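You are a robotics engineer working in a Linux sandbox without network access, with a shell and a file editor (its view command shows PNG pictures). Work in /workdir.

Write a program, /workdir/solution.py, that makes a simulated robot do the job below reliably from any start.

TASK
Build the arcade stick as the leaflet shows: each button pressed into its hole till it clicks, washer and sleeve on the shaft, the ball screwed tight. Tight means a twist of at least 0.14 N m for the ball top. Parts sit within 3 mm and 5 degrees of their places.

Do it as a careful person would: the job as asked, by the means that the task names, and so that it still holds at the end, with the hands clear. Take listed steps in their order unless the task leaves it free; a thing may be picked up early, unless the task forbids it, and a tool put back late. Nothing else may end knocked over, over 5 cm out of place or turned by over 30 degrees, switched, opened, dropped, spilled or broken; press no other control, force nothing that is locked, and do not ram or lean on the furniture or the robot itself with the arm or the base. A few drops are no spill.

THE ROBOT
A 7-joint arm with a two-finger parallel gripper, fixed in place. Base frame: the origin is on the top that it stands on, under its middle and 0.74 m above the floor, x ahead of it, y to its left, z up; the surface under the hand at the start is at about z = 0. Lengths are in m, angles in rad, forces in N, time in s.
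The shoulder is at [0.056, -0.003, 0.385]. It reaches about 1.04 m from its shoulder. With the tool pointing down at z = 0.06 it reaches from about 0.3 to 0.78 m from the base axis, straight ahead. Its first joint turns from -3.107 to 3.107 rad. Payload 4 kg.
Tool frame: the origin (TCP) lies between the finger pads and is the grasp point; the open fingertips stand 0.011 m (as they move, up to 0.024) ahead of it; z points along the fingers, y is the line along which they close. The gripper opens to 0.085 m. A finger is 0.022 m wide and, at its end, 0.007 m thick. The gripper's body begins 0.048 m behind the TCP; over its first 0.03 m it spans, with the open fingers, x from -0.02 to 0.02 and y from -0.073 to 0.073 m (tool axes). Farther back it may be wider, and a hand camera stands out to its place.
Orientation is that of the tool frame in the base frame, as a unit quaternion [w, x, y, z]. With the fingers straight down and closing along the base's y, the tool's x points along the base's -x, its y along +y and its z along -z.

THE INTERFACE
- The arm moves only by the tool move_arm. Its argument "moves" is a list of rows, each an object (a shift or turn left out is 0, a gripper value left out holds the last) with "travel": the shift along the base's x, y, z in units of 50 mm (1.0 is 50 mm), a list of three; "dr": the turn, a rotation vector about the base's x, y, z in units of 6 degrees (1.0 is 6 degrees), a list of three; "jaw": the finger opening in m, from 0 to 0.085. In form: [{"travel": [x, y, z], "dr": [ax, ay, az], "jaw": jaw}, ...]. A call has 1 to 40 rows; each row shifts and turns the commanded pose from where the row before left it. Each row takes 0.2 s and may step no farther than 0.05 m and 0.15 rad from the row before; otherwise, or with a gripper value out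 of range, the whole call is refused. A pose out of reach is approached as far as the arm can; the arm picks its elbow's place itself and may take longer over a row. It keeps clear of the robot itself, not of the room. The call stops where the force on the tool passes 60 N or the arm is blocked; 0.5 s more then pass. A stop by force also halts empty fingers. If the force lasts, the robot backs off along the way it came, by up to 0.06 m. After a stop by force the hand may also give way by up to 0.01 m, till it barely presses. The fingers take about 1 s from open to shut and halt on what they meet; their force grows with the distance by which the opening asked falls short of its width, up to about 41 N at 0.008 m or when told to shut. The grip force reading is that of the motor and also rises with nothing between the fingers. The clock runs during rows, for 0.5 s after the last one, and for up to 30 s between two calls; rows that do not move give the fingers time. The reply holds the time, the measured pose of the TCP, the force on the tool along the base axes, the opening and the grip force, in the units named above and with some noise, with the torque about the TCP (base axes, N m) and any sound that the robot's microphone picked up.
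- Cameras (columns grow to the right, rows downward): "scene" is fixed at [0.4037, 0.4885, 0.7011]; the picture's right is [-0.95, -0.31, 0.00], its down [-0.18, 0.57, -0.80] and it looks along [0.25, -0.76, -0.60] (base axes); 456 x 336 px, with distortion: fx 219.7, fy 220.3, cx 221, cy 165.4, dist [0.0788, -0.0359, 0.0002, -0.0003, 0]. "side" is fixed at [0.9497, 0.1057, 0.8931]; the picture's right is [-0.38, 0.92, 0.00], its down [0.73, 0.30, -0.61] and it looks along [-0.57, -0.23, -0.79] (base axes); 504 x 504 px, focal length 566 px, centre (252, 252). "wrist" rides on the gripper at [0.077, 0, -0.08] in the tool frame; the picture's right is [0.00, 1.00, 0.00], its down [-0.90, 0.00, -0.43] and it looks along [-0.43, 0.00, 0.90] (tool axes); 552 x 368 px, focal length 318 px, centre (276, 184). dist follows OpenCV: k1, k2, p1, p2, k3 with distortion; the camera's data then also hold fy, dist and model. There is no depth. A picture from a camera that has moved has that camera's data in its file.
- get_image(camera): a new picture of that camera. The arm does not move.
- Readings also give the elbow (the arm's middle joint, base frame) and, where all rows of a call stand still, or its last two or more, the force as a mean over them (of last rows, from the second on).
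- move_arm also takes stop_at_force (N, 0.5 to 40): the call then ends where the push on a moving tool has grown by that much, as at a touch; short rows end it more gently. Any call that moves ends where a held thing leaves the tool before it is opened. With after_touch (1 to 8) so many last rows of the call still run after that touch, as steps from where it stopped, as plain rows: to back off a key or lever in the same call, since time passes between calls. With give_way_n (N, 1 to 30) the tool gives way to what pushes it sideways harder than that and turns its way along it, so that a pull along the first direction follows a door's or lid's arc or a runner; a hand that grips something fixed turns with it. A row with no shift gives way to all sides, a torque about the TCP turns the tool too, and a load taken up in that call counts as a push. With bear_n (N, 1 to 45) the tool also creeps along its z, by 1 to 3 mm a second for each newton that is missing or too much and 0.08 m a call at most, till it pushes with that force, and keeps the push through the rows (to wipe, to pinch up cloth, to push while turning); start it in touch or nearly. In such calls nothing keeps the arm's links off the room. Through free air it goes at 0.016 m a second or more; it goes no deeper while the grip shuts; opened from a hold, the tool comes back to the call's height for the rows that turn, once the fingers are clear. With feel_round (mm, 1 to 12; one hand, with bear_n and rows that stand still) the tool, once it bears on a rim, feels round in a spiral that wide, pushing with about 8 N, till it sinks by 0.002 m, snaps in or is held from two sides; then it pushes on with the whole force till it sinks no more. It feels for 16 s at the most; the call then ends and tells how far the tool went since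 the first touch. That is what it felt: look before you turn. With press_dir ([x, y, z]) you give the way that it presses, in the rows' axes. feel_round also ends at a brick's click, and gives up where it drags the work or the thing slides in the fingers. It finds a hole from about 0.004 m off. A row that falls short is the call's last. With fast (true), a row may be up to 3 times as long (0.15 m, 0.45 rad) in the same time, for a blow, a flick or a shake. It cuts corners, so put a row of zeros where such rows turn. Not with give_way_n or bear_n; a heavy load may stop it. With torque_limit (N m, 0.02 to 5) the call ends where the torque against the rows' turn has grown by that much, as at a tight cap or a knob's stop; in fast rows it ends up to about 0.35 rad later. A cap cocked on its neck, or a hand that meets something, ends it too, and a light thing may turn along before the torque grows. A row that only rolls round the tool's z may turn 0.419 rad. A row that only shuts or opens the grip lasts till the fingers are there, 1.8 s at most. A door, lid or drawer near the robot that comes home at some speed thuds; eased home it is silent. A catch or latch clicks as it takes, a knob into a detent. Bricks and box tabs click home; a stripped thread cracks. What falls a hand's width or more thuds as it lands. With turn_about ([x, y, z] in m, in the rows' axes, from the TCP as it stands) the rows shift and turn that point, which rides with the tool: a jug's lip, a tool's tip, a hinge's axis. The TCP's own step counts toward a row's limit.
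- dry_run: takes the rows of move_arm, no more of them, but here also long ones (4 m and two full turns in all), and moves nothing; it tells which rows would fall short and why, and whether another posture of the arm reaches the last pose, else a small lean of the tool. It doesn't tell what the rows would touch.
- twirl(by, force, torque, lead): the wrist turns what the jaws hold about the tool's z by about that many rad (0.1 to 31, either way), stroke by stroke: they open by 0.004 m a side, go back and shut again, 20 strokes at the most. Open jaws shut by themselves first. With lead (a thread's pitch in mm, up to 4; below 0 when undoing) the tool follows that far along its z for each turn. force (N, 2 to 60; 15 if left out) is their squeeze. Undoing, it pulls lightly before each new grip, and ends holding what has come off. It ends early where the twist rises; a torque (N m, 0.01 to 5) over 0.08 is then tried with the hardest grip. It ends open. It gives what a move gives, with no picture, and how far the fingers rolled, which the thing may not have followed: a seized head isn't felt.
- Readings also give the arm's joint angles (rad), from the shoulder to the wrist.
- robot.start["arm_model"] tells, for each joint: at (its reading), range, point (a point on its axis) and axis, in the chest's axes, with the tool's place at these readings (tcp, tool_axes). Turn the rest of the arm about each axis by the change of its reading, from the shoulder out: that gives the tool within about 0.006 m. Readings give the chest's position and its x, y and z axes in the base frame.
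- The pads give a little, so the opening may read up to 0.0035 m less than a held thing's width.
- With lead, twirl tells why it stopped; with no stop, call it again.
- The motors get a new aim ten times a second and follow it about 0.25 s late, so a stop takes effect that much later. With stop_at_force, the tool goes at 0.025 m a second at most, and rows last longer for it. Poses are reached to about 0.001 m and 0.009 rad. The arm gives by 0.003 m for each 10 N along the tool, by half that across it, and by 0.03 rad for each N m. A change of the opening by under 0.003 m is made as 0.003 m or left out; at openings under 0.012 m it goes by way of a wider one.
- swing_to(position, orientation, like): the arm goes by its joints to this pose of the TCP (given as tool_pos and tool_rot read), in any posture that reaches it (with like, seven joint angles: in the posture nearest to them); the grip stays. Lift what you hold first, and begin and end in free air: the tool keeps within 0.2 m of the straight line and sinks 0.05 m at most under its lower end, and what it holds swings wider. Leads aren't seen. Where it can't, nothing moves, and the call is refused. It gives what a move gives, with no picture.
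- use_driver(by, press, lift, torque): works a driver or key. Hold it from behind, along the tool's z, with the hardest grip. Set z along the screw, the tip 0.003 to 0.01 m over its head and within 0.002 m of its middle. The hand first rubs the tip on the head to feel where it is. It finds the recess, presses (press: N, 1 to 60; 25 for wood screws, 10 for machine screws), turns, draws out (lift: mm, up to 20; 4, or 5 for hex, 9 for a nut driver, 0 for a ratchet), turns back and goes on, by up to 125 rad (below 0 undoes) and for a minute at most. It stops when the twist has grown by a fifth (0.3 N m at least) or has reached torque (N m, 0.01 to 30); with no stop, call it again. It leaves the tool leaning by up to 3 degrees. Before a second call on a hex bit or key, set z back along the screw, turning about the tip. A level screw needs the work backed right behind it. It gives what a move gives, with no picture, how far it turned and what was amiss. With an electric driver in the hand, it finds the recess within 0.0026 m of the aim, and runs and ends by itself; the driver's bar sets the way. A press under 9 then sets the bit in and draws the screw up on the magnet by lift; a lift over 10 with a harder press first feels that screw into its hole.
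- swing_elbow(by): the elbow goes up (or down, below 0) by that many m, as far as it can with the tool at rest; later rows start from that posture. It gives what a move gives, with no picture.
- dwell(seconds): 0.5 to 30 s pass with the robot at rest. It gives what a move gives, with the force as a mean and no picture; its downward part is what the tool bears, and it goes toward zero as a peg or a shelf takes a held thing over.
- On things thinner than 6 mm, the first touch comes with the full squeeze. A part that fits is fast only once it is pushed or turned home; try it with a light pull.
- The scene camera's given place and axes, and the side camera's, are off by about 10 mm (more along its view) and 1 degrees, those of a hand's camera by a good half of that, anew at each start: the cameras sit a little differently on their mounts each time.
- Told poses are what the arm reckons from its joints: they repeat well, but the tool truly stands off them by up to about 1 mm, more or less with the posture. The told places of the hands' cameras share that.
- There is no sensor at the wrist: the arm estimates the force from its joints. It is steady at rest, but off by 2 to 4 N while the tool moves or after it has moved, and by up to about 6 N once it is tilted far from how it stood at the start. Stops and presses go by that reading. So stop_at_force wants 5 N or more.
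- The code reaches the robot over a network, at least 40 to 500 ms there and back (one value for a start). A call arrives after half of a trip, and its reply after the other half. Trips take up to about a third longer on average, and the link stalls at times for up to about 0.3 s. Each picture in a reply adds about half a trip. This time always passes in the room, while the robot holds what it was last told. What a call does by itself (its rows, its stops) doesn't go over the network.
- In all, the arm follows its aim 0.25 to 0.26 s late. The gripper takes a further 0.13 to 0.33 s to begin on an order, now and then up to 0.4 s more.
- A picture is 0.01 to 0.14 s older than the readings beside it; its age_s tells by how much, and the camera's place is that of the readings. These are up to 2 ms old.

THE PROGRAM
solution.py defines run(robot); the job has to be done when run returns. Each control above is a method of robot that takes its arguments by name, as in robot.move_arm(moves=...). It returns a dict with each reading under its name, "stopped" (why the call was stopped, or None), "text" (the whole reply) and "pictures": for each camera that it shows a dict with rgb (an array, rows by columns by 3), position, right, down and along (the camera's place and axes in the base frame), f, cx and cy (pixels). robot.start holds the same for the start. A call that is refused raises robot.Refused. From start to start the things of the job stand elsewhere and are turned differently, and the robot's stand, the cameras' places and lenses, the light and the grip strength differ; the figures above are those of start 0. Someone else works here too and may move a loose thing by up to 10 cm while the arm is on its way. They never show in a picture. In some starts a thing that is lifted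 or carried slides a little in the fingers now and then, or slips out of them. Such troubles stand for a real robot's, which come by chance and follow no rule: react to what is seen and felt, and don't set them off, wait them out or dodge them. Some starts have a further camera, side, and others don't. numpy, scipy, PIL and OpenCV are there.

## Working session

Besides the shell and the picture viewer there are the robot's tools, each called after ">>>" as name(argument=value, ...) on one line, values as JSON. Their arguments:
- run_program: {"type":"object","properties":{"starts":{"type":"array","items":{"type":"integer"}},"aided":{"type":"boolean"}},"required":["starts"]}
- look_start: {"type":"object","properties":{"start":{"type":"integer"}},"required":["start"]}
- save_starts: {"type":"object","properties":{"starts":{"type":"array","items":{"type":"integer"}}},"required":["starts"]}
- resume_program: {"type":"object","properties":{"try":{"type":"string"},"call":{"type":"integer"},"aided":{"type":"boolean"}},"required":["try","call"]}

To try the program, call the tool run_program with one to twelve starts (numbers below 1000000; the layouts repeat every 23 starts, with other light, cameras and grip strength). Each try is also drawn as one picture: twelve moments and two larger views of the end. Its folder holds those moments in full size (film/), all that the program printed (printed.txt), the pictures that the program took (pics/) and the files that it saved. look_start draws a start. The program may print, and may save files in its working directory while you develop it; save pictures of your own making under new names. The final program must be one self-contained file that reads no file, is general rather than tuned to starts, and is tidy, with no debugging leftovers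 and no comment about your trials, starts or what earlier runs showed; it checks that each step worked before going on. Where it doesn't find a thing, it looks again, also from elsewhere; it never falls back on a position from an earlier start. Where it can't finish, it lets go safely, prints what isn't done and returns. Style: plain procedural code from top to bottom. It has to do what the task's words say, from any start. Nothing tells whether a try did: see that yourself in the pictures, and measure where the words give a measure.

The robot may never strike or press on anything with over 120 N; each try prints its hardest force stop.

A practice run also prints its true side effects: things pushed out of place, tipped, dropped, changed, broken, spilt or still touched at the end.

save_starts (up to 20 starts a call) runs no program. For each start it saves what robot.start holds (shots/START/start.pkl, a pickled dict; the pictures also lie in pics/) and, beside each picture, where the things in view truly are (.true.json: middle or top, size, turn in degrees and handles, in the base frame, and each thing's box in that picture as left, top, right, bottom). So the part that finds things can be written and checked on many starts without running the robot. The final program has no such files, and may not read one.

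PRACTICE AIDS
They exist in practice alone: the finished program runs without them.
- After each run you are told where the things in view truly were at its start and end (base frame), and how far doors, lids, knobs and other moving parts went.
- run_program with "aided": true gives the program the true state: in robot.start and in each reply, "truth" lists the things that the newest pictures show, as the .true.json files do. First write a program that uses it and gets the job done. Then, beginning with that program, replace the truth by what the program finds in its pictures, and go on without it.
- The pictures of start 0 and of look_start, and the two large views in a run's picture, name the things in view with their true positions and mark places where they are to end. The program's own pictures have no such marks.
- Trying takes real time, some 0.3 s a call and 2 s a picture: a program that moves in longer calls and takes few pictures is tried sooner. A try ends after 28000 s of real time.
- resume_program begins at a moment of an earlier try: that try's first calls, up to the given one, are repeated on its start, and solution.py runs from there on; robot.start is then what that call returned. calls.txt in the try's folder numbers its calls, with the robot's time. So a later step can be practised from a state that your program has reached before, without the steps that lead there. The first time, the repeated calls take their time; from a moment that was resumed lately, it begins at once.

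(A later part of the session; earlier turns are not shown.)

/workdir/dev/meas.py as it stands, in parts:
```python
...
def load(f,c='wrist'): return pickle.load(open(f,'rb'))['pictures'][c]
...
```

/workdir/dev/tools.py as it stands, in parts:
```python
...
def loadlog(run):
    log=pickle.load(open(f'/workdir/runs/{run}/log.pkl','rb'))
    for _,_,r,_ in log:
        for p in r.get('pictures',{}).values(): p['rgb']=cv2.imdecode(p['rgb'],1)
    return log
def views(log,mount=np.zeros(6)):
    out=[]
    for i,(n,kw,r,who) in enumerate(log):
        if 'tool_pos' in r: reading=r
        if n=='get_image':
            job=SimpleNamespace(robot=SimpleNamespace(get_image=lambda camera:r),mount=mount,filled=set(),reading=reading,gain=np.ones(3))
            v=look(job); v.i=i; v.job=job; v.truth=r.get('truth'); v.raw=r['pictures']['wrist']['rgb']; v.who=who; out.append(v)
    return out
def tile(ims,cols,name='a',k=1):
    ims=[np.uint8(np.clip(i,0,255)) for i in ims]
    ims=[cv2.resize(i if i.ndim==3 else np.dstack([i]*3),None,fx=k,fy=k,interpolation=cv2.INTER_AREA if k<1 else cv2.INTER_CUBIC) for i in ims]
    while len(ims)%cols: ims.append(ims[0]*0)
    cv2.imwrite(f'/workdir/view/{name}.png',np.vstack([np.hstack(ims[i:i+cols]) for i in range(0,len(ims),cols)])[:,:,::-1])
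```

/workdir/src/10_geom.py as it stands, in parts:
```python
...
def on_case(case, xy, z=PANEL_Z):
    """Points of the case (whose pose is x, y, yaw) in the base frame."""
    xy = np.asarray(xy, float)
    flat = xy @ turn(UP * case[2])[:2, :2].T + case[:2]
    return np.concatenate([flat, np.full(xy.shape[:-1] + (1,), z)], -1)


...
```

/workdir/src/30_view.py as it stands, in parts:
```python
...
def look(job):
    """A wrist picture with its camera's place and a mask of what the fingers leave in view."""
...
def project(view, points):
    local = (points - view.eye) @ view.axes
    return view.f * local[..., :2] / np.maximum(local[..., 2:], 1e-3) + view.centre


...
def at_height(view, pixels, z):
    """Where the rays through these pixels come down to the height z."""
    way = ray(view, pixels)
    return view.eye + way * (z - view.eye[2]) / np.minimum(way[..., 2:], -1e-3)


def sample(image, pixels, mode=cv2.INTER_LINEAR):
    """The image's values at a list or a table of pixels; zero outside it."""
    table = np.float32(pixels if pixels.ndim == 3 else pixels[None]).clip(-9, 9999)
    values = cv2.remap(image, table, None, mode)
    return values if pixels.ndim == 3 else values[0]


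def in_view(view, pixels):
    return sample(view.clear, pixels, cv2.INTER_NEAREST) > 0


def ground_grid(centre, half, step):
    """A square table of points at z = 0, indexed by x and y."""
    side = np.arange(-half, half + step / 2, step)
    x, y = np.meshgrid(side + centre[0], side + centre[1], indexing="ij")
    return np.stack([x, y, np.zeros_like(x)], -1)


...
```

View /workdir/view/a.png

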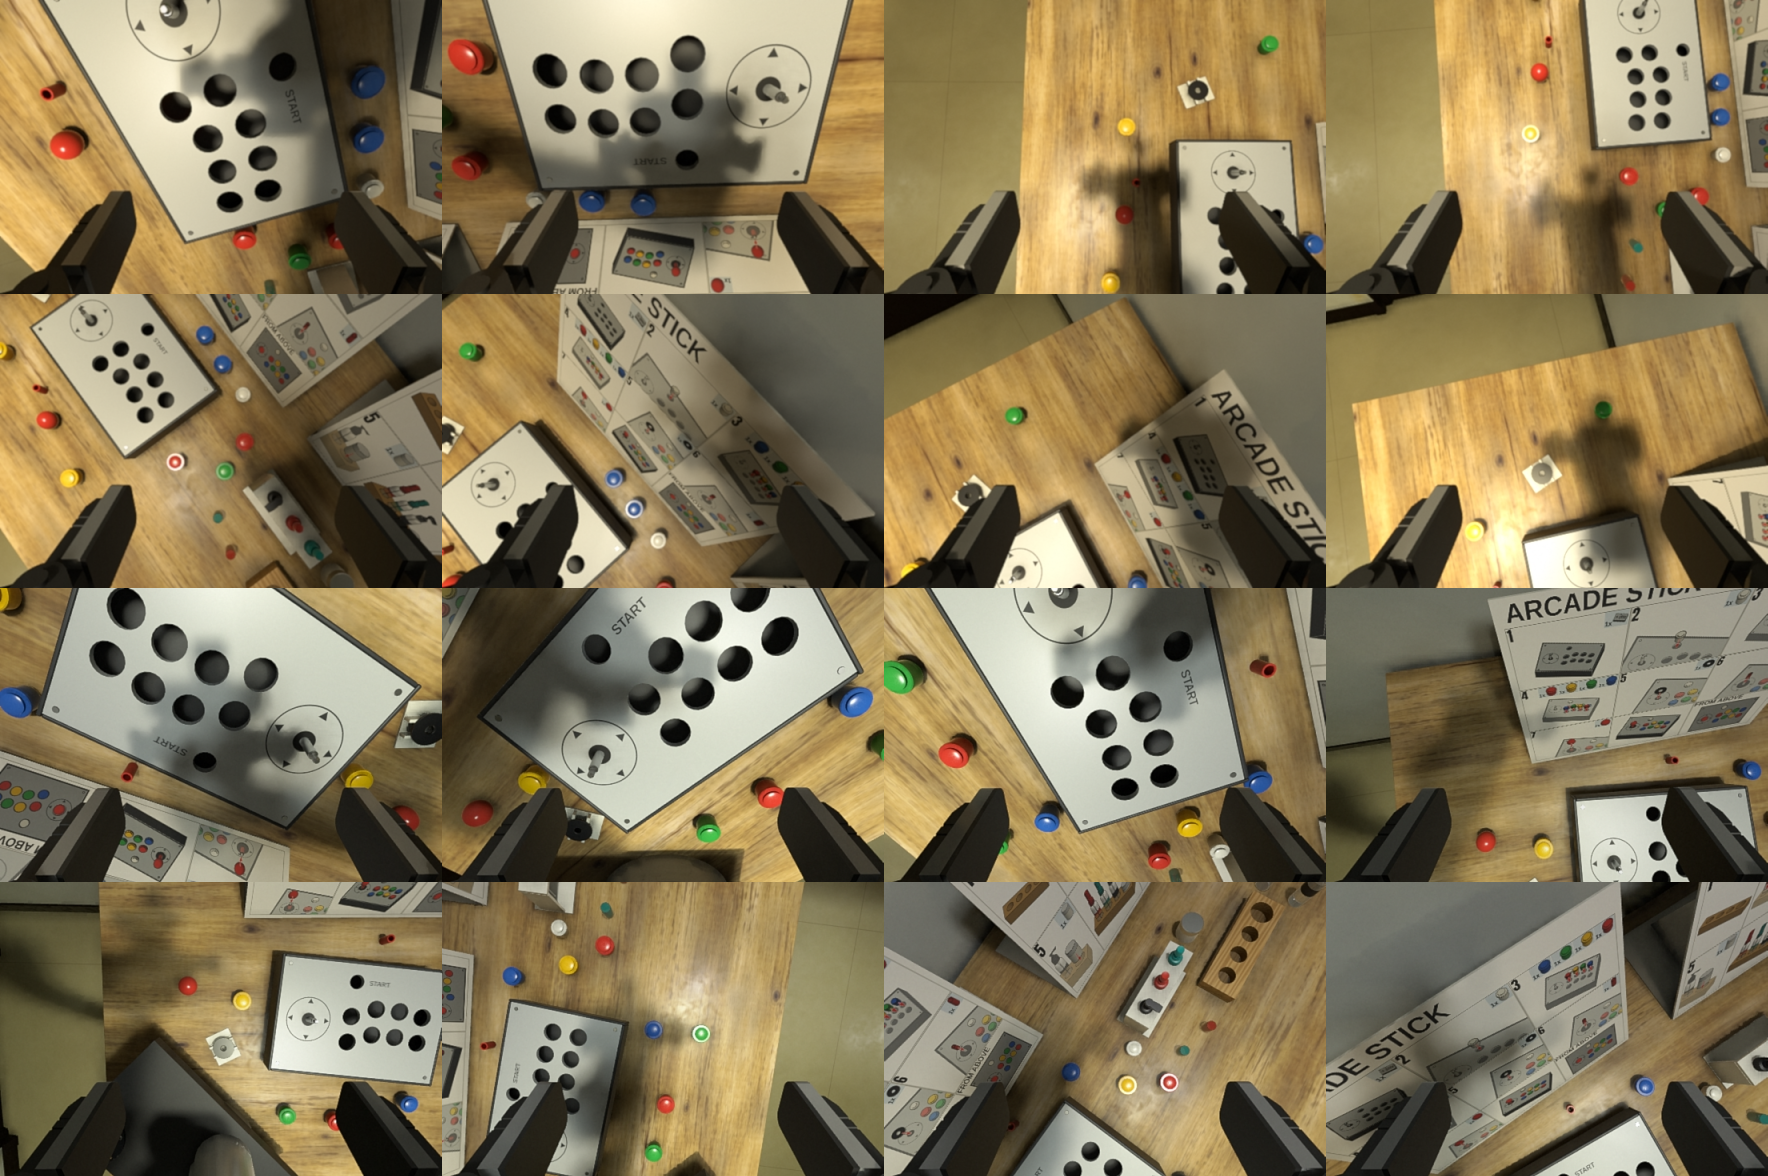

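```bash
cd /workdir/dev
python3 - <<'EOF'
from tools import *
# colour statistics from the start pictures
for s in range(23):
    d=pickle.load(open(f'../shots/{s}/start.pkl','rb')); T=json.load(open(f'../shots/{s}/pics/000_wrist.true.json'))['things']
    job=SimpleNamespace(robot=SimpleNamespace(get_image=lambda camera:d),mount=np.zeros(6),filled=set(),reading=d); v=look(job)
    c=T[0]; case=np.array([*c['centre'][:2],np.radians(c['yaw'])])
    g=ground_grid([0,0],0.085,0.005)[...,:2].reshape(-1,2)*[1.5,1]; px=project(v,on_case(case,g)); ok=in_view(v,px)
    if ok.sum()<100: continue
    col=sample(v.rgb,px)[ok]; col=col[(col.min(1)>70)&(col.max(1)<245)]
    w=np.median(col/col.mean(1,keepdims=True),0); hsv=cv2.cvtColor(np.float32(v.rgb/w),cv2.COLOR_RGB2HSV)
    m=(hsv[...,0]>15)&(hsv[...,0]<60)&(hsv[...,1]>.25)&(v.clear>0)
    out=f"{s} wb{w.round(2)} wood H{np.percentile(hsv[m][:,0],[3,50,97]).round()} S{np.percentile(hsv[m][:,1],[3,50,99]).round(2)} V{np.percentile(hsv[m][:,2],[3,97]).round()}"
    seen=set()
    for t in T:
        if 'box' in t and ('button' in t['name'] and 'mist' not in t['name']) and t['name'] not in seen:
            l,tp,r,b=t['box']
            if min(l,tp)<3 or r>549 or b>365: continue
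            seen.add(t['name']); q=hsv[(3*tp+b)//4:(tp+3*b)//4,(3*l+r)//4:(l+3*r)//4].reshape(-1,3); q[:,0]=(q[:,0]+60)%360-60
            mm=np.median(q,0); out+=f" {t['name'][0]}({mm[0]:.0f},{mm[1]:.2f},{mm[2]:.0f})"
    print(out)
L=loadlog('009_start14'); V=views(L,np.array([-0.00279537,0.00233314,0.01384602,-0.00382779,-0.0037593,-0.00038858]))
print(at_height(V[-4],np.array([[156,1041-882],[290,1174-882],[75,1115-882]])/.8,0.1), at_height(V[-3],np.array([[698-442,1152-882]])/.8,0.1))
EOF
```

```text
0 wb[0.98 1.02 1.  ] wood H[30. 36. 42.] S[0.28 0.43 0.8 ] V[ 24. 212.] g(125,0.62,145) y(45,0.78,225)
1 wb[0.99 1.02 0.99] wood H[32. 36. 40.] S[0.29 0.45 0.7 ] V[ 62. 185.] y(49,0.72,206) g(127,0.61,123) b(220,0.70,172)
2 wb[1.03 1.03 0.94] wood H[32. 38. 49.] S[0.26 0.4  0.77] V[ 34. 217.] r(6,0.77,69) b(222,0.68,125) g(125,0.61,136)
3 wb[1.02 1.03 0.94] wood H[29. 38. 57.] S[0.28 0.43 0.83] V[ 17. 250.] r(6,0.68,244) y(57,0.66,248) b(218,0.61,265) g(125,0.59,220)
4 wb[1.07 1.04 0.89] wood H[32. 36. 39.] S[0.28 0.44 0.61] V[ 33. 197.] b(220,0.68,140) r(4,0.71,169) s(43,0.09,88)
5 wb[1.02 1.03 0.95] wood H[25. 35. 44.] S[0.33 0.48 0.88] V[ 10. 216.] r(5,0.71,213) y(48,0.78,247) g(113,0.63,95)
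6 wb[1.04 1.03 0.93] wood H[30. 35. 42.] S[0.27 0.44 0.77] V[ 29. 178.] g(125,0.57,155) b(220,0.70,176) y(46,0.84,188) r(5,0.70,211)
8 wb[1.01 1.03 0.96] wood H[29. 35. 39.] S[0.29 0.45 0.7 ] V[ 26. 185.] r(5,0.72,182) g(125,0.54,147) b(222,0.63,168) y(44,0.86,165) s(28,0.05,195)
9 wb[1.03 1.02 0.95] wood H[31. 36. 42.] S[0.27 0.43 0.68] V[ 49. 231.] r(5,0.67,228) b(219,0.67,214) y(53,0.58,243) s(233,0.04,250)
10 wb[1.01 1.03 0.96] wood H[32. 38. 50.] S[0.27 0.37 0.83] V[ 43. 213.] g(81,0.55,84) y(46,0.87,249)
11 wb[1.06 1.01 0.93] wood H[32. 36. 39.] S[0.33 0.46 0.64] V[ 39. 209.] y(50,0.87,233) g(124,0.61,140)
12 wb[1.07 1.02 0.91] wood H[31. 37. 42.] S[0.31 0.45 0.81] V[ 38. 236.] r(4,0.66,233) y(57,0.71,226) g(126,0.57,129)
13 wb[0.97 1.03 1.  ] wood H[32. 36. 49.] S[0.29 0.45 0.58] V[ 82. 186.] r(5,0.64,171) y(46,0.92,184) g(125,0.58,150)
14 wb[1.01 1.03 0.95] wood H[31. 35. 38.] S[0.29 0.43 0.68] V[ 41. 190.] r(4,0.74,108) b(220,0.71,133) y(44,0.88,82) s(26,0.03,156)
15 wb[1.04 1.01 0.94] wood H[27. 38. 49.] S[0.26 0.39 0.88] V[ 11. 221.] r(4,0.68,170) g(125,0.55,176)
16 wb[1.04 1.02 0.94] wood H[30. 35. 41.] S[0.29 0.44 0.67] V[ 31. 196.] r(5,0.74,179) g(124,0.50,125) b(220,0.70,172) y(47,0.85,227) s(38,0.06,203)
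17 wb[1.02 1.   0.98] wood H[26. 38. 49.] S[0.26 0.4  0.85] V[  8. 214.] r(4,0.71,164) g(125,0.61,147)
18 wb[0.97 1.03 1.  ] wood H[33. 36. 48.] S[0.34 0.45 0.72] V[ 46. 187.] y(44,0.91,163) g(126,0.61,133) r(4,0.76,146)
19 wb[0.99 1.02 0.99] wood H[32. 36. 39.] S[0.29 0.43 0.6 ] V[ 88. 228.] y(47,0.85,204) b(220,0.69,138) g(125,0.61,162) s(241,0.03,248)
21 wb[1.01 1.04 0.96] wood H[32. 36. 39.] S[0.3  0.46 0.8 ] V[ 56. 204.] y(45,0.92,191) g(125,0.61,128) b(220,0.67,191) r(4,0.64,198) s(37,0.03,159)
22 wb[1.04 1.02 0.93] wood H[30. 36. 41.] S[0.28 0.45 0.71] V[ 35. 215.] y(53,0.61,220) b(220,0.65,184) s(81,0.07,207)
[[ 0.1203  0.2133  0.1   ]
 [ 0.1211 -0.0965  0.1   ]
 [-0.0595  0.2186  0.1   ]] [[ 0.1655 -0.146   0.1   ]]
```

```bash
cd /workdir && ls -la . src dev runs && cat src/00_head.py src/10_geom.py src/20_motion.py
```

```text
.:
total 60
drwxr-xr-x  9 agent agent  4096 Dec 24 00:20 .
drwxr-xr-x 22 root  root   4096 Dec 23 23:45 ..
drwxr-xr-x  2 agent agent  4096 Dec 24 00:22 dev
drwxr-xr-x  2 agent agent  4096 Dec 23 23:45 pics
drwxr-xr-x 20 agent agent  4096 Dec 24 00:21 runs
drwxr-xr-x 25 agent agent  4096 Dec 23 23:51 shots
-rw-r--r--  1 agent agent 18508 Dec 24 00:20 solution.py
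drwxr-xr-x  2 agent agent  4096 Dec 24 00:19 src
drwxr-xr-x  3 agent agent  4096 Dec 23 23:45 start0
drwxr-xr-x  2 agent agent  4096 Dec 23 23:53 view

dev:
total 48
drwxr-xr-x 2 agent agent 4096 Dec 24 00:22 .
drwxr-xr-x 9 agent agent 4096 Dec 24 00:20 ..
-rw-r--r-- 1 agent agent 3789 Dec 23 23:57 base.py
-rw-r--r-- 1 agent agent  456 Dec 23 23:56 cal0.npy
-rw-r--r-- 1 agent agent  204 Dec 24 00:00 log.sh
-rw-r--r-- 1 agent agent 2400 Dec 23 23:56 m1.py
-rw-r--r-- 1 agent agent 1025 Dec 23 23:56 meas.py
-rw-r--r-- 1 agent agent  619 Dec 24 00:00 sheet.py
-rw-r--r-- 1 agent agent 1751 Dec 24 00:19 survey_run.py
-rw-r--r-- 1 agent agent  939 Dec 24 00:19 t1.py
-rw-r--r-- 1 agent agent 1240 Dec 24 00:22 tools.py
-rw-r--r-- 1 agent agent 1262 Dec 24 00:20 wrap.py

runs:
total 80
drwxr-xr-x 20 agent agent 4096 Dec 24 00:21 .
drwxr-xr-x  9 agent agent 4096 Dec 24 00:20 ..
drwxr-xr-x  4 agent agent 4096 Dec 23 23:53 003_start0
drwxr-xr-x  4 agent agent 4096 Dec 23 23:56 004_start0
drwxr-xr-x  4 agent agent 4096 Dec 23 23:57 005_start0
drwxr-xr-x  4 agent agent 4096 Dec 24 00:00 006_start0
drwxr-xr-x  4 agent agent 4096 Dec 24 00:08 007_start0
drwxr-xr-x  3 agent agent 4096 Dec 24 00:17 008_start0
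drwxr-xr-x  4 agent agent 4096 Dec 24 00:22 009_start0
drwxr-xr-x  4 agent agent 4096 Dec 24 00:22 009_start1
drwxr-xr-x  4 agent agent 4096 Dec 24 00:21 009_start12
drwxr-xr-x  4 agent agent 4096 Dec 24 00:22 009_start14
drwxr-xr-x  4 agent agent 4096 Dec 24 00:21 009_start17
drwxr-xr-x  4 agent agent 4096 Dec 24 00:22 009_start20
drwxr-xr-x  4 agent agent 4096 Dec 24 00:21 009_start21
drwxr-xr-x  4 agent agent 4096 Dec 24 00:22 009_start3
drwxr-xr-x  4 agent agent 4096 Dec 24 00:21 009_start4
drwxr-xr-x  4 agent agent 4096 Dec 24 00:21 009_start7
drwxr-xr-x  4 agent agent 4096 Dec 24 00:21 009_start8
drwxr-xr-x  4 agent agent 4096 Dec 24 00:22 009_start9

src:
total 36
drwxr-xr-x 2 agent agent 4096 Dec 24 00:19 .
drwxr-xr-x 9 agent agent 4096 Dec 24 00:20 ..
-rw-r--r-- 1 agent agent 1059 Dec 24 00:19 00_head.py
-rw-r--r-- 1 agent agent 3232 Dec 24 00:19 10_geom.py
-rw-r--r-- 1 agent agent 1805 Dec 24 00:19 20_motion.py
-rw-r--r-- 1 agent agent 4375 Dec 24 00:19 30_view.py
-rw-r--r-- 1 agent agent 5024 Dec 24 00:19 40_case.py
"""Builds the arcade stick in the leaflet's order: buttons, washer, sleeve, ball.

Everything is found with the wrist camera. Lengths are in m, angles in rad.
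"""
from types import SimpleNamespace

import cv2
import numpy as np
from scipy import ndimage
from scipy.spatial.transform import Rotation

UP = np.array([0.0, 0.0, 1.0])

# The arm and its hand camera.
SHOULDER = np.array([0.06, 0.0, 0.3847])
UPPER_ARM, FOREARM, HAND = 0.4207, 0.3144, 0.3095
CAMERA_AT = np.array([0.077, 0.0, -0.08])
CAMERA_ALONG = np.array([-0.43, 0.0, 0.903])

# The case in its own axes, as the leaflet shows it from above.
CASE_HALF = np.array([0.145, 0.1])
PANEL_Z, SHAFT_SHOULDER_Z, SHAFT_TOP_Z = 0.056, 0.084, 0.094
SHAFT = np.array([-0.088, -0.004])
HOLES = [("white", -0.016, 0.066),
         ("red", -0.016, 0.008), ("yellow", 0.024, 0.024),
         ("green", 0.064, 0.024), ("blue", 0.104, 0.018),
         ("blue", -0.016, -0.036), ("green", 0.024, -0.020),
         ("yellow", 0.064, -0.020), ("red", 0.104, -0.026)]
HOLE_XY = np.array([hole[1:] for hole in HOLES])


# ---------------------------------------------------------------- geometry

def unit(v):
    return v / np.maximum(np.linalg.norm(v, axis=-1, keepdims=True), 1e-12)


def wrap(angle):
    return (angle + np.pi) % (2 * np.pi) - np.pi


def turn(vector):
    return Rotation.from_rotvec(vector).as_matrix()


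def heading(angle):
    return np.stack([np.cos(angle), np.sin(angle), np.zeros_like(angle)], -1)


def bearing(point):
    """The direction in which a point lies from the shoulder."""
    return np.arctan2(point[1] - SHOULDER[1], point[0] - SHOULDER[0])


def flat_distance(a, b):
    return np.linalg.norm(np.asarray(a)[..., :2] - np.asarray(b)[..., :2], axis=-1)


def tool_axes(yaw, lean=0.0):
    """Fingers down, the camera on the side of yaw, the fingertips leant toward that side."""
    return turn(UP * yaw) @ turn([0, -lean, 0]) @ np.diag([1.0, -1.0, -1.0])


def on_case(case, xy, z=PANEL_Z):
    """Points of the case (whose pose is x, y, yaw) in the base frame."""
    xy = np.asarray(xy, float)
    flat = xy @ turn(UP * case[2])[:2, :2].T + case[:2]
    return np.concatenate([flat, np.full(xy.shape[:-1] + (1,), z)], -1)


def posture(position, axes):
    """Joint angles with the elbow up for a tool pose, or None if it is out of easy reach."""
    wrist = position - HAND * axes[:, 2] - SHOULDER
    reach = np.linalg.norm(wrist)
    if not 0.26 < reach < 0.731:
        return None
    q1 = np.arctan2(wrist[1], wrist[0])
    q4 = np.arccos((reach ** 2 - UPPER_ARM ** 2 - FOREARM ** 2) / (2 * UPPER_ARM * FOREARM))
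    q2 = (np.arctan2(np.hypot(wrist[0], wrist[1]), wrist[2])
          - np.arctan2(FOREARM * np.sin(q4), UPPER_ARM + FOREARM * np.cos(q4)))
    rest = (turn(UP * q1) @ turn([0, q2 + q4, 0])).T @ axes @ np.diag([-1.0, -1.0, 1.0])
    q5 = -np.arctan(rest[1, 2] / (rest[0, 2] + 1e-9))
    rest = turn(UP * q5) @ rest
    q6 = np.arctan2(rest[0, 2], rest[2, 2])
    q7 = -np.arctan2(rest[1, 0], rest[1, 1])
    if abs(q1) > 2.9 or abs(q6) > 1.95 or abs(q7) > 2.85:
        return None
    return np.array([q1, q2, 0.0, q4, q5, q6, q7])


def pose_at(joints):
    """The tool's position and axes at these joint angles."""
    upper = Rotation.from_euler("ZYZ", joints[:3] * [1, 1, -1]).as_matrix()
    fore = upper @ Rotation.from_euler("YZ", joints[3:5] * [1, -1]).as_matrix()
    hand = fore @ Rotation.from_euler("YZ", joints[5:] * [1, -1]).as_matrix()
    position = SHOULDER + UPPER_ARM * upper[:, 2] + FOREARM * fore[:, 2] + HAND * hand[:, 2]
    return position, hand @ np.diag([-1.0, -1.0, 1.0])


def fingertip(opening):
    """How far the fingertips stand ahead of the TCP; they advance as the fingers close."""
    return np.sqrt(0.0575 ** 2 - (opening / 2 - 0.0055) ** 2) - 0.033


def finger_profile(opening):
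    """Cross-sections of a finger as rows of tool z, inner y, outer y and half width in x."""
    tip, inner = fingertip(opening), opening / 2
    return np.array([[tip, inner, inner + 0.008, 0.011],
                     [tip - 0.018, inner, inner + 0.014, 0.011],
                     [tip - 0.032, inner, inner + 0.021, 0.014],
                     [tip - 0.046, inner, inner + 0.032, 0.019],
                     [-0.065, inner, max(inner + 0.032, 0.066), 0.02]])


# ---------------------------------------------------------------- motion

def tool_pose(job):
    w, x, y, z = job.reading["tool_rot"]
    return np.array(job.reading["tool_pos"]), Rotation.from_quat([x, y, z, w]).as_matrix()


def slide(job, position, axes=None, pace=0.04, rest=0, jaw=None, **options):
    """Moves the aim of the tool along a straight line, pace m to a row; True if it got there."""
    axes = job.aim_axes if axes is None else axes
    shift = position - job.aim
    spin = Rotation.from_matrix(axes @ job.aim_axes.T).as_rotvec()
    count = int(np.ceil(max(np.linalg.norm(shift) / pace, np.linalg.norm(spin) / 0.12, 1)))
    count = min(count, 40 - rest)
    rows = [{"travel": (shift / count / 0.05).tolist(), "dr": (np.degrees(spin) / count / 6).tolist()}
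            for _ in range(count)] + [{} for _ in range(rest)]
    if jaw is not None:
        rows[0]["jaw"] = float(jaw)
    job.reading = job.robot.move_arm(moves=rows, **options)
    if job.reading["stopped"] or "out of reach" in job.reading["text"]:
        job.aim, job.aim_axes = tool_pose(job)
        return False
    job.aim, job.aim_axes = np.array(position, float), axes
    return True


def swing(job, position, axes):
    """Goes to a pose by the joints, with the elbow up; True if it got there."""
    joints = posture(position, axes)
    if joints is None:
        return False
    x, y, z, w = Rotation.from_matrix(axes).as_quat().tolist()
    try:
        job.reading = job.robot.swing_to(position=position.tolist(), orientation=[w, x, y, z],
                                         like=joints.tolist())
    except job.robot.Refused:
        return False
    arrived = not job.reading["stopped"]
    job.aim, job.aim_axes = (np.array(position), axes) if arrived else tool_pose(job)
    return arrived
```

```bash
cd /workdir && cat src/30_view.py src/40_case.py dev/survey_run.py dev/wrap.py dev/tools.py
```

```text
# ---------------------------------------------------------------- pictures

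def look(job):
    """A wrist picture with its camera's place and a mask of what the fingers leave in view."""
    picture = job.robot.get_image(camera="wrist")["pictures"]["wrist"]
    told = np.array([picture["right"], picture["down"], picture["along"]], float).T
    view = SimpleNamespace(
        rgb=cv2.GaussianBlur(np.float32(picture["rgb"]), (0, 0), 0.7),
        told_eye=np.array(picture["position"], float),
        told_axes=Rotation.from_matrix(told).as_matrix(),
        f=picture["f"], centre=np.array([picture["cx"], picture["cy"]]) - 0.5)
    mount_camera(view, job.mount)
    view.clear = finger_free_mask(job, view, 0.001 if job.mount.any() else 0.008)
    return view


def mount_camera(view, mount):
    """Corrects a view for the way the camera truly sits: a shift and a turn in its own axes."""
    view.eye = view.told_eye + view.told_axes @ mount[:3]
    view.axes = view.told_axes @ turn(mount[3:])


def finger_free_mask(job, view, margin):
    position, axes = tool_pose(job)
    profile = finger_profile(job.reading["gripper_width"])
    profile += np.array([1, -1, 2, 1]) * margin
    mask = np.ones(view.rgb.shape[:2], np.uint8)
    for side in (-1, 1):
        for i in range(len(profile) - 1):
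            corners = np.array([[sx * half, side * y, z] for z, inner, outer, half in profile[i:i + 2]
                                for y in (inner, outer) for sx in (-1, 1)])
            pixels = project(view, position + corners @ axes.T)
            cv2.fillConvexPoly(mask, cv2.convexHull(np.int32(np.round(pixels))), 0)
    return mask


def project(view, points):
    local = (points - view.eye) @ view.axes
    return view.f * local[..., :2] / np.maximum(local[..., 2:], 1e-3) + view.centre


def ray(view, pixels):
    flat = (np.asarray(pixels, float) - view.centre) / view.f
    return unit(np.concatenate([flat, np.ones(flat.shape[:-1] + (1,))], -1) @ view.axes.T)


def at_height(view, pixels, z):
    """Where the rays through these pixels come down to the height z."""
    way = ray(view, pixels)
    return view.eye + way * (z - view.eye[2]) / np.minimum(way[..., 2:], -1e-3)


def sample(image, pixels, mode=cv2.INTER_LINEAR):
    """The image's values at a list or a table of pixels; zero outside it."""
    table = np.float32(pixels if pixels.ndim == 3 else pixels[None]).clip(-9, 9999)
    values = cv2.remap(image, table, None, mode)
    return values if pixels.ndim == 3 else values[0]


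def in_view(view, pixels):
    return sample(view.clear, pixels, cv2.INTER_NEAREST) > 0


def ground_grid(centre, half, step):
    """A square table of points at z = 0, indexed by x and y."""
    side = np.arange(-half, half + step / 2, step)
    x, y = np.meshgrid(side + centre[0], side + centre[1], indexing="ij")
    return np.stack([x, y, np.zeros_like(x)], -1)


def image_normals(view, points, tangents):
    """The pixels of a model's edge points and the directions across those edges."""
    pixels = project(view, points)
    along = unit(project(view, points + 1e-4 * tangents) - pixels)
    return pixels, np.stack([-along[:, 1], along[:, 0]], -1)


def strongest(response, offsets):
    """For each row, the offset and height of its highest peak, near ones preferred."""
    middle = response[:, 1:-1]
    peaks = (middle >= response[:, :-2]) & (middle > response[:, 2:])
    nearness = 1 - 0.5 * (offsets[1:-1] / offsets[-1]) ** 2
    best = np.argmax(middle * peaks * nearness, 1)
    rows = np.arange(len(response))
    low, top, high = (response[rows, best + k] for k in range(3))
    between = np.clip(0.5 * (low - high) / np.minimum(low - 2 * top + high, -1e-6), -0.5, 0.5)
    return offsets[best + 1] + between * (offsets[1] - offsets[0]), top * peaks[rows, best]


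def robust_step(misfit, x, prior, spread, scale):
    """Gauss-Newton on misfits in pixels, those beyond scale played down, with a prior on x."""
    base = misfit(x)
    slope = np.stack([(misfit(x + d) - base) / 1e-6 for d in np.eye(len(x)) * 1e-6], 1)
    step = np.zeros(len(x))
    for _ in range(4):
        weight = 1 / (1 + ((base + slope @ step) / scale) ** 2)
        step = np.linalg.solve(slope.T @ (slope * weight[:, None]) + np.diag(spread ** -2.0),
                               (prior - x) / spread ** 2 - slope.T @ (weight * base))
    return x + step


# ---------------------------------------------------------------- the case

def panel_marks(job):
    """The edges on the panel that no part covers yet.

    Rows of x, y, the edge's direction (dark to its left) and 1 for a thin line.
    """
    circles = [(HOLE_XY[i], 0.012 if i == 0 else 0.015, 0)
               for i in range(len(HOLES)) if i not in job.filled]
    circles.append((SHAFT, 0.037, 1))
    marks = []
    for centre, radius, thin in circles:
        for angle in np.linspace(0, 2 * np.pi, int(radius / 0.0005), endpoint=False):
            marks.append([*(centre + radius * heading(angle)[:2]), angle + np.pi / 2, thin])
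    for side, (out, half) in enumerate([(0.141, 0.09), (0.096, 0.135)] * 2):
        angle = side * np.pi / 2
        for along in np.arange(-half, half, 0.009):
            point = out * heading(angle) + along * heading(angle + np.pi / 2)
            marks.append([*point[:2], angle - np.pi / 2, 0])
    return np.array(marks)


def match_marks(view, case, marks, reach):
    """Looks for each mark within reach pixels.

    Gives the marks found, their pixels and normals, and how many were in view.
    """
    pixels, normals = image_normals(view, on_case(case, marks[:, :2], case[3]),
                                    heading(marks[:, 2] + case[2]))
    offsets = np.arange(-reach - 1, reach + 1.01, 0.5)
    strips = pixels[:, None] + normals[:, None] * offsets[:, None]
    shown = in_view(view, strips).all(1)
    grey = sample(view.rgb.mean(2), strips, cv2.INTER_CUBIC)
    grey /= grey.max(1, keepdims=True) + 12
    rise = np.gradient(grey, 0.5, axis=1)
    response = np.where(marks[:, 3:] > 0, np.gradient(rise, 0.5, axis=1), rise)
    shift, height = strongest(response, offsets)
    found = shown & (height > 0.04)
    return marks[found], (pixels + normals * shift[:, None])[found], normals[found], shown.sum()


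def marks_misfit(view, case, match):
    marks, pixels, normals, _ = match
    return ((project(view, on_case(case, marks[:, :2], case[3])) - pixels) * normals).sum(1)


def fit_case(job, view, guess):
    """Refines the case's x, y, yaw and panel height in one view; None unless the marks agree."""
    marks, case = panel_marks(job), np.array(guess, float)
    for reach in (7, 5, 3, 2, 1.5):
        match = match_marks(view, case, marks, reach)
        if len(match[0]) < 25:
            return None
        case = robust_step(lambda x: marks_misfit(view, x, match), case, guess,
                           np.array([0.02, 0.02, 0.05, 0.002 if job.mount.any() else 0.01]), reach / 4)
    agree = (np.abs(marks_misfit(view, case, match)) < 0.6).sum()
    return case if agree > max(25, 0.55 * match[3]) else None


def find_case(job, view):
    """Searches a view for the pattern of holes, filled or not; gives the case's pose or None."""
    step = 0.0025
    grid = ground_grid(at_height(view, view.centre, PANEL_Z), 0.6, step) + UP * PANEL_Z
    pixels = project(view, grid)
    pale = np.log(sample(view.rgb.min(2), pixels) + 15)
    inside = cv2.GaussianBlur(pale, (0, 0), 0.005 / step)
    around = [np.roll(pale, np.int32(np.round(0.02 / step * heading(angle)[:2])), (0, 1))
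              for angle in np.arange(8) * np.pi / 4]
    spots = np.clip(np.sort(around, 0)[1] - inside, 0, 0.5) * in_view(view, pixels)
    spots = cv2.GaussianBlur(spots, (0, 0), 1.2)
    peaks = np.argwhere((spots == ndimage.maximum_filter(spots, 7)) & (spots > 0.15))
    if not len(peaks):
        return None
    peaks = peaks[np.argsort(-spots[tuple(peaks.T)])[:40]]
    guesses = []
    for yaw in np.arange(-np.pi, np.pi, 0.025):
        pattern = on_case(np.array([0, 0, yaw]), np.vstack([HOLE_XY, SHAFT]))[:, :2] / step
        middles = (peaks[:, None] - pattern[None, 1:9]).reshape(-1, 2)
        scores = sample(spots, (middles[:, None] + pattern)[..., ::-1]).sum(1)
        guesses.append((scores.max(), *(grid[0, 0, :2] + step * middles[scores.argmax()]), yaw))
    for score, x, y, yaw in sorted(guesses, reverse=True)[:4]:
        case = fit_case(job, view, np.array([x, y, yaw, PANEL_Z])) if score > 1.8 else None
        if case is not None:
            return case
    return None


def calibrate(job, sightings):
    """Finds how the camera sits from (view, case pose) pairs; False if the case moved between."""
    marks = panel_marks(job)
    matches = [(view, match_marks(view, case, marks, 1.5)) for view, case in sightings]

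    def misfits(x):
        for view, _ in matches:
            mount_camera(view, x[:6])
        return [marks_misfit(view, np.append(x[6:], PANEL_Z), match) for view, match in matches]

    prior = np.concatenate([np.zeros(6), sightings[-1][1][:3]])
    spread = np.array([0.005] * 3 + [0.01] * 3 + [1.0] * 3)
    x = prior
    for scale in (20, 5, 2, 1):
        x = robust_step(lambda x: np.concatenate(misfits(x)), x, prior, spread, scale)
    if max(np.median(np.abs(misfit)) for misfit in misfits(x)) > 0.8:
        return False
    job.mount, job.case = x[:6], np.append(x[6:], PANEL_Z)
    return True

def run(robot):
    job = SimpleNamespace(robot=robot, reading=robot.start, mount=np.zeros(6), filled=set(), case=None)
    job.aim, job.aim_axes = tool_pose(job)
    first = bearing(job.aim)
    slide(job, SHOULDER + 0.38 * heading(first) + UP * 0.05)
    for offset in (0, -0.8, 0.8, -1.6, 1.6):
        way = np.clip(0.5*first + offset,-2,2)
        if swing(job, SHOULDER + 0.38 * heading(way) + UP * 0.07, tool_axes(way, 0.7)):
            job.case = find_case(job, look(job))
            print(offset, job.case)
            if job.case is not None: break
    for attempt in range(3):
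        middle = on_case(job.case, [0, 0], 0)
        way = bearing(middle)
        sight=[]
        for roll in (-1.9, 0, 1.9)[::1 if attempt%2==0 else -1]:
            if swing(job, middle + UP * 0.21, tool_axes(way + roll)):
                v=look(job); c=find_case(job,v); print(c)
                if c is not None: sight.append((v,c))
        for k in range(6):
            a = way + 1.57 + k*np.pi/3
            eye = middle + 0.24*heading(a) + UP*0.5
            r = flat_distance(eye, SHOULDER)
            eye = eye + heading(bearing(eye))*max(0.27-r,0)
            target = middle + 0.27*heading(a)
            lean = 0.44 + np.arctan2((target-eye)@heading(bearing(eye)),0.5)+0.1
            for lean in (lean, lean-0.2, lean+0.2, lean+0.4):
                axes = tool_axes(bearing(eye), lean)
                if swing(job, eye - axes @ CAMERA_AT, axes):
                    v=look(job); c=find_case(job,v); print(k,lean,c,job.reading['joint angles'])
                    if c is not None: sight.append((v,c))
                    break
        ok=calibrate(job,sight); print(ok,job.mount,job.case)
        if ok: break
        job.case=sight[-1][1]


_run = run
def run(robot):
    import pickle, sys, io, traceback
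    log = []; lines = []
    def slim(r):
        r = dict(r); r['pictures'] = {c: {k: (cv2.imencode('.png', v)[1] if k == 'rgb' else v) for k, v in p.items()} for c, p in r.get('pictures', {}).items() if c == 'wrist'}
        return r
    last = {}
    class Rec:
        Refused = robot.Refused
        start = {k: v for k, v in robot.start.items() if k != 'truth'}
        def __getattr__(self, name):
            def call(**kw):
                who = '<'.join(f.name for f in traceback.extract_stack()[-2:-6:-1])
                try:
                    r = getattr(robot, name)(**kw)
                except robot.Refused as e:
                    log.append((name, kw, {'refused': str(e)}, who)); raise
                log.append((name, kw, slim(r), who))
                return {k: v for k, v in r.items() if k != 'truth'}
            return call
    log.append(('start', {}, slim(robot.start), ''))
    real = print
    def say(*a): log.append(('print', {}, {'said': ' '.join(map(str, a))}, '')); lines.append(' '.join(map(str, a)))
    globals()['print'] = say
    try:
        _run(Rec())
    finally:
        pickle.dump(log, open('log.pkl', 'wb'))
        real('\n'.join(lines[-1:]))
import sys,json,time,glob,pickle,os
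sys.path.insert(0,'/workdir')
exec(''.join(open(f).read() for f in sorted(glob.glob('/workdir/src/*.py'))))
np.set_printoptions(precision=4,suppress=True,linewidth=160)
def loadlog(run):
    log=pickle.load(open(f'/workdir/runs/{run}/log.pkl','rb'))
    for _,_,r,_ in log:
        for p in r.get('pictures',{}).values(): p['rgb']=cv2.imdecode(p['rgb'],1)
    return log
def views(log,mount=np.zeros(6)):
    out=[]
    for i,(n,kw,r,who) in enumerate(log):
        if 'tool_pos' in r: reading=r
        if n=='get_image':
            job=SimpleNamespace(robot=SimpleNamespace(get_image=lambda camera:r),mount=mount,filled=set(),reading=reading,gain=np.ones(3))
            v=look(job); v.i=i; v.job=job; v.truth=r.get('truth'); v.raw=r['pictures']['wrist']['rgb']; v.who=who; out.append(v)
    return out
def tile(ims,cols,name='a',k=1):
    ims=[np.uint8(np.clip(i,0,255)) for i in ims]
    ims=[cv2.resize(i if i.ndim==3 else np.dstack([i]*3),None,fx=k,fy=k,interpolation=cv2.INTER_AREA if k<1 else cv2.INTER_CUBIC) for i in ims]
    while len(ims)%cols: ims.append(ims[0]*0)
    cv2.imwrite(f'/workdir/view/{name}.png',np.vstack([np.hstack(ims[i:i+cols]) for i in range(0,len(ims),cols)])[:,:,::-1])
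```

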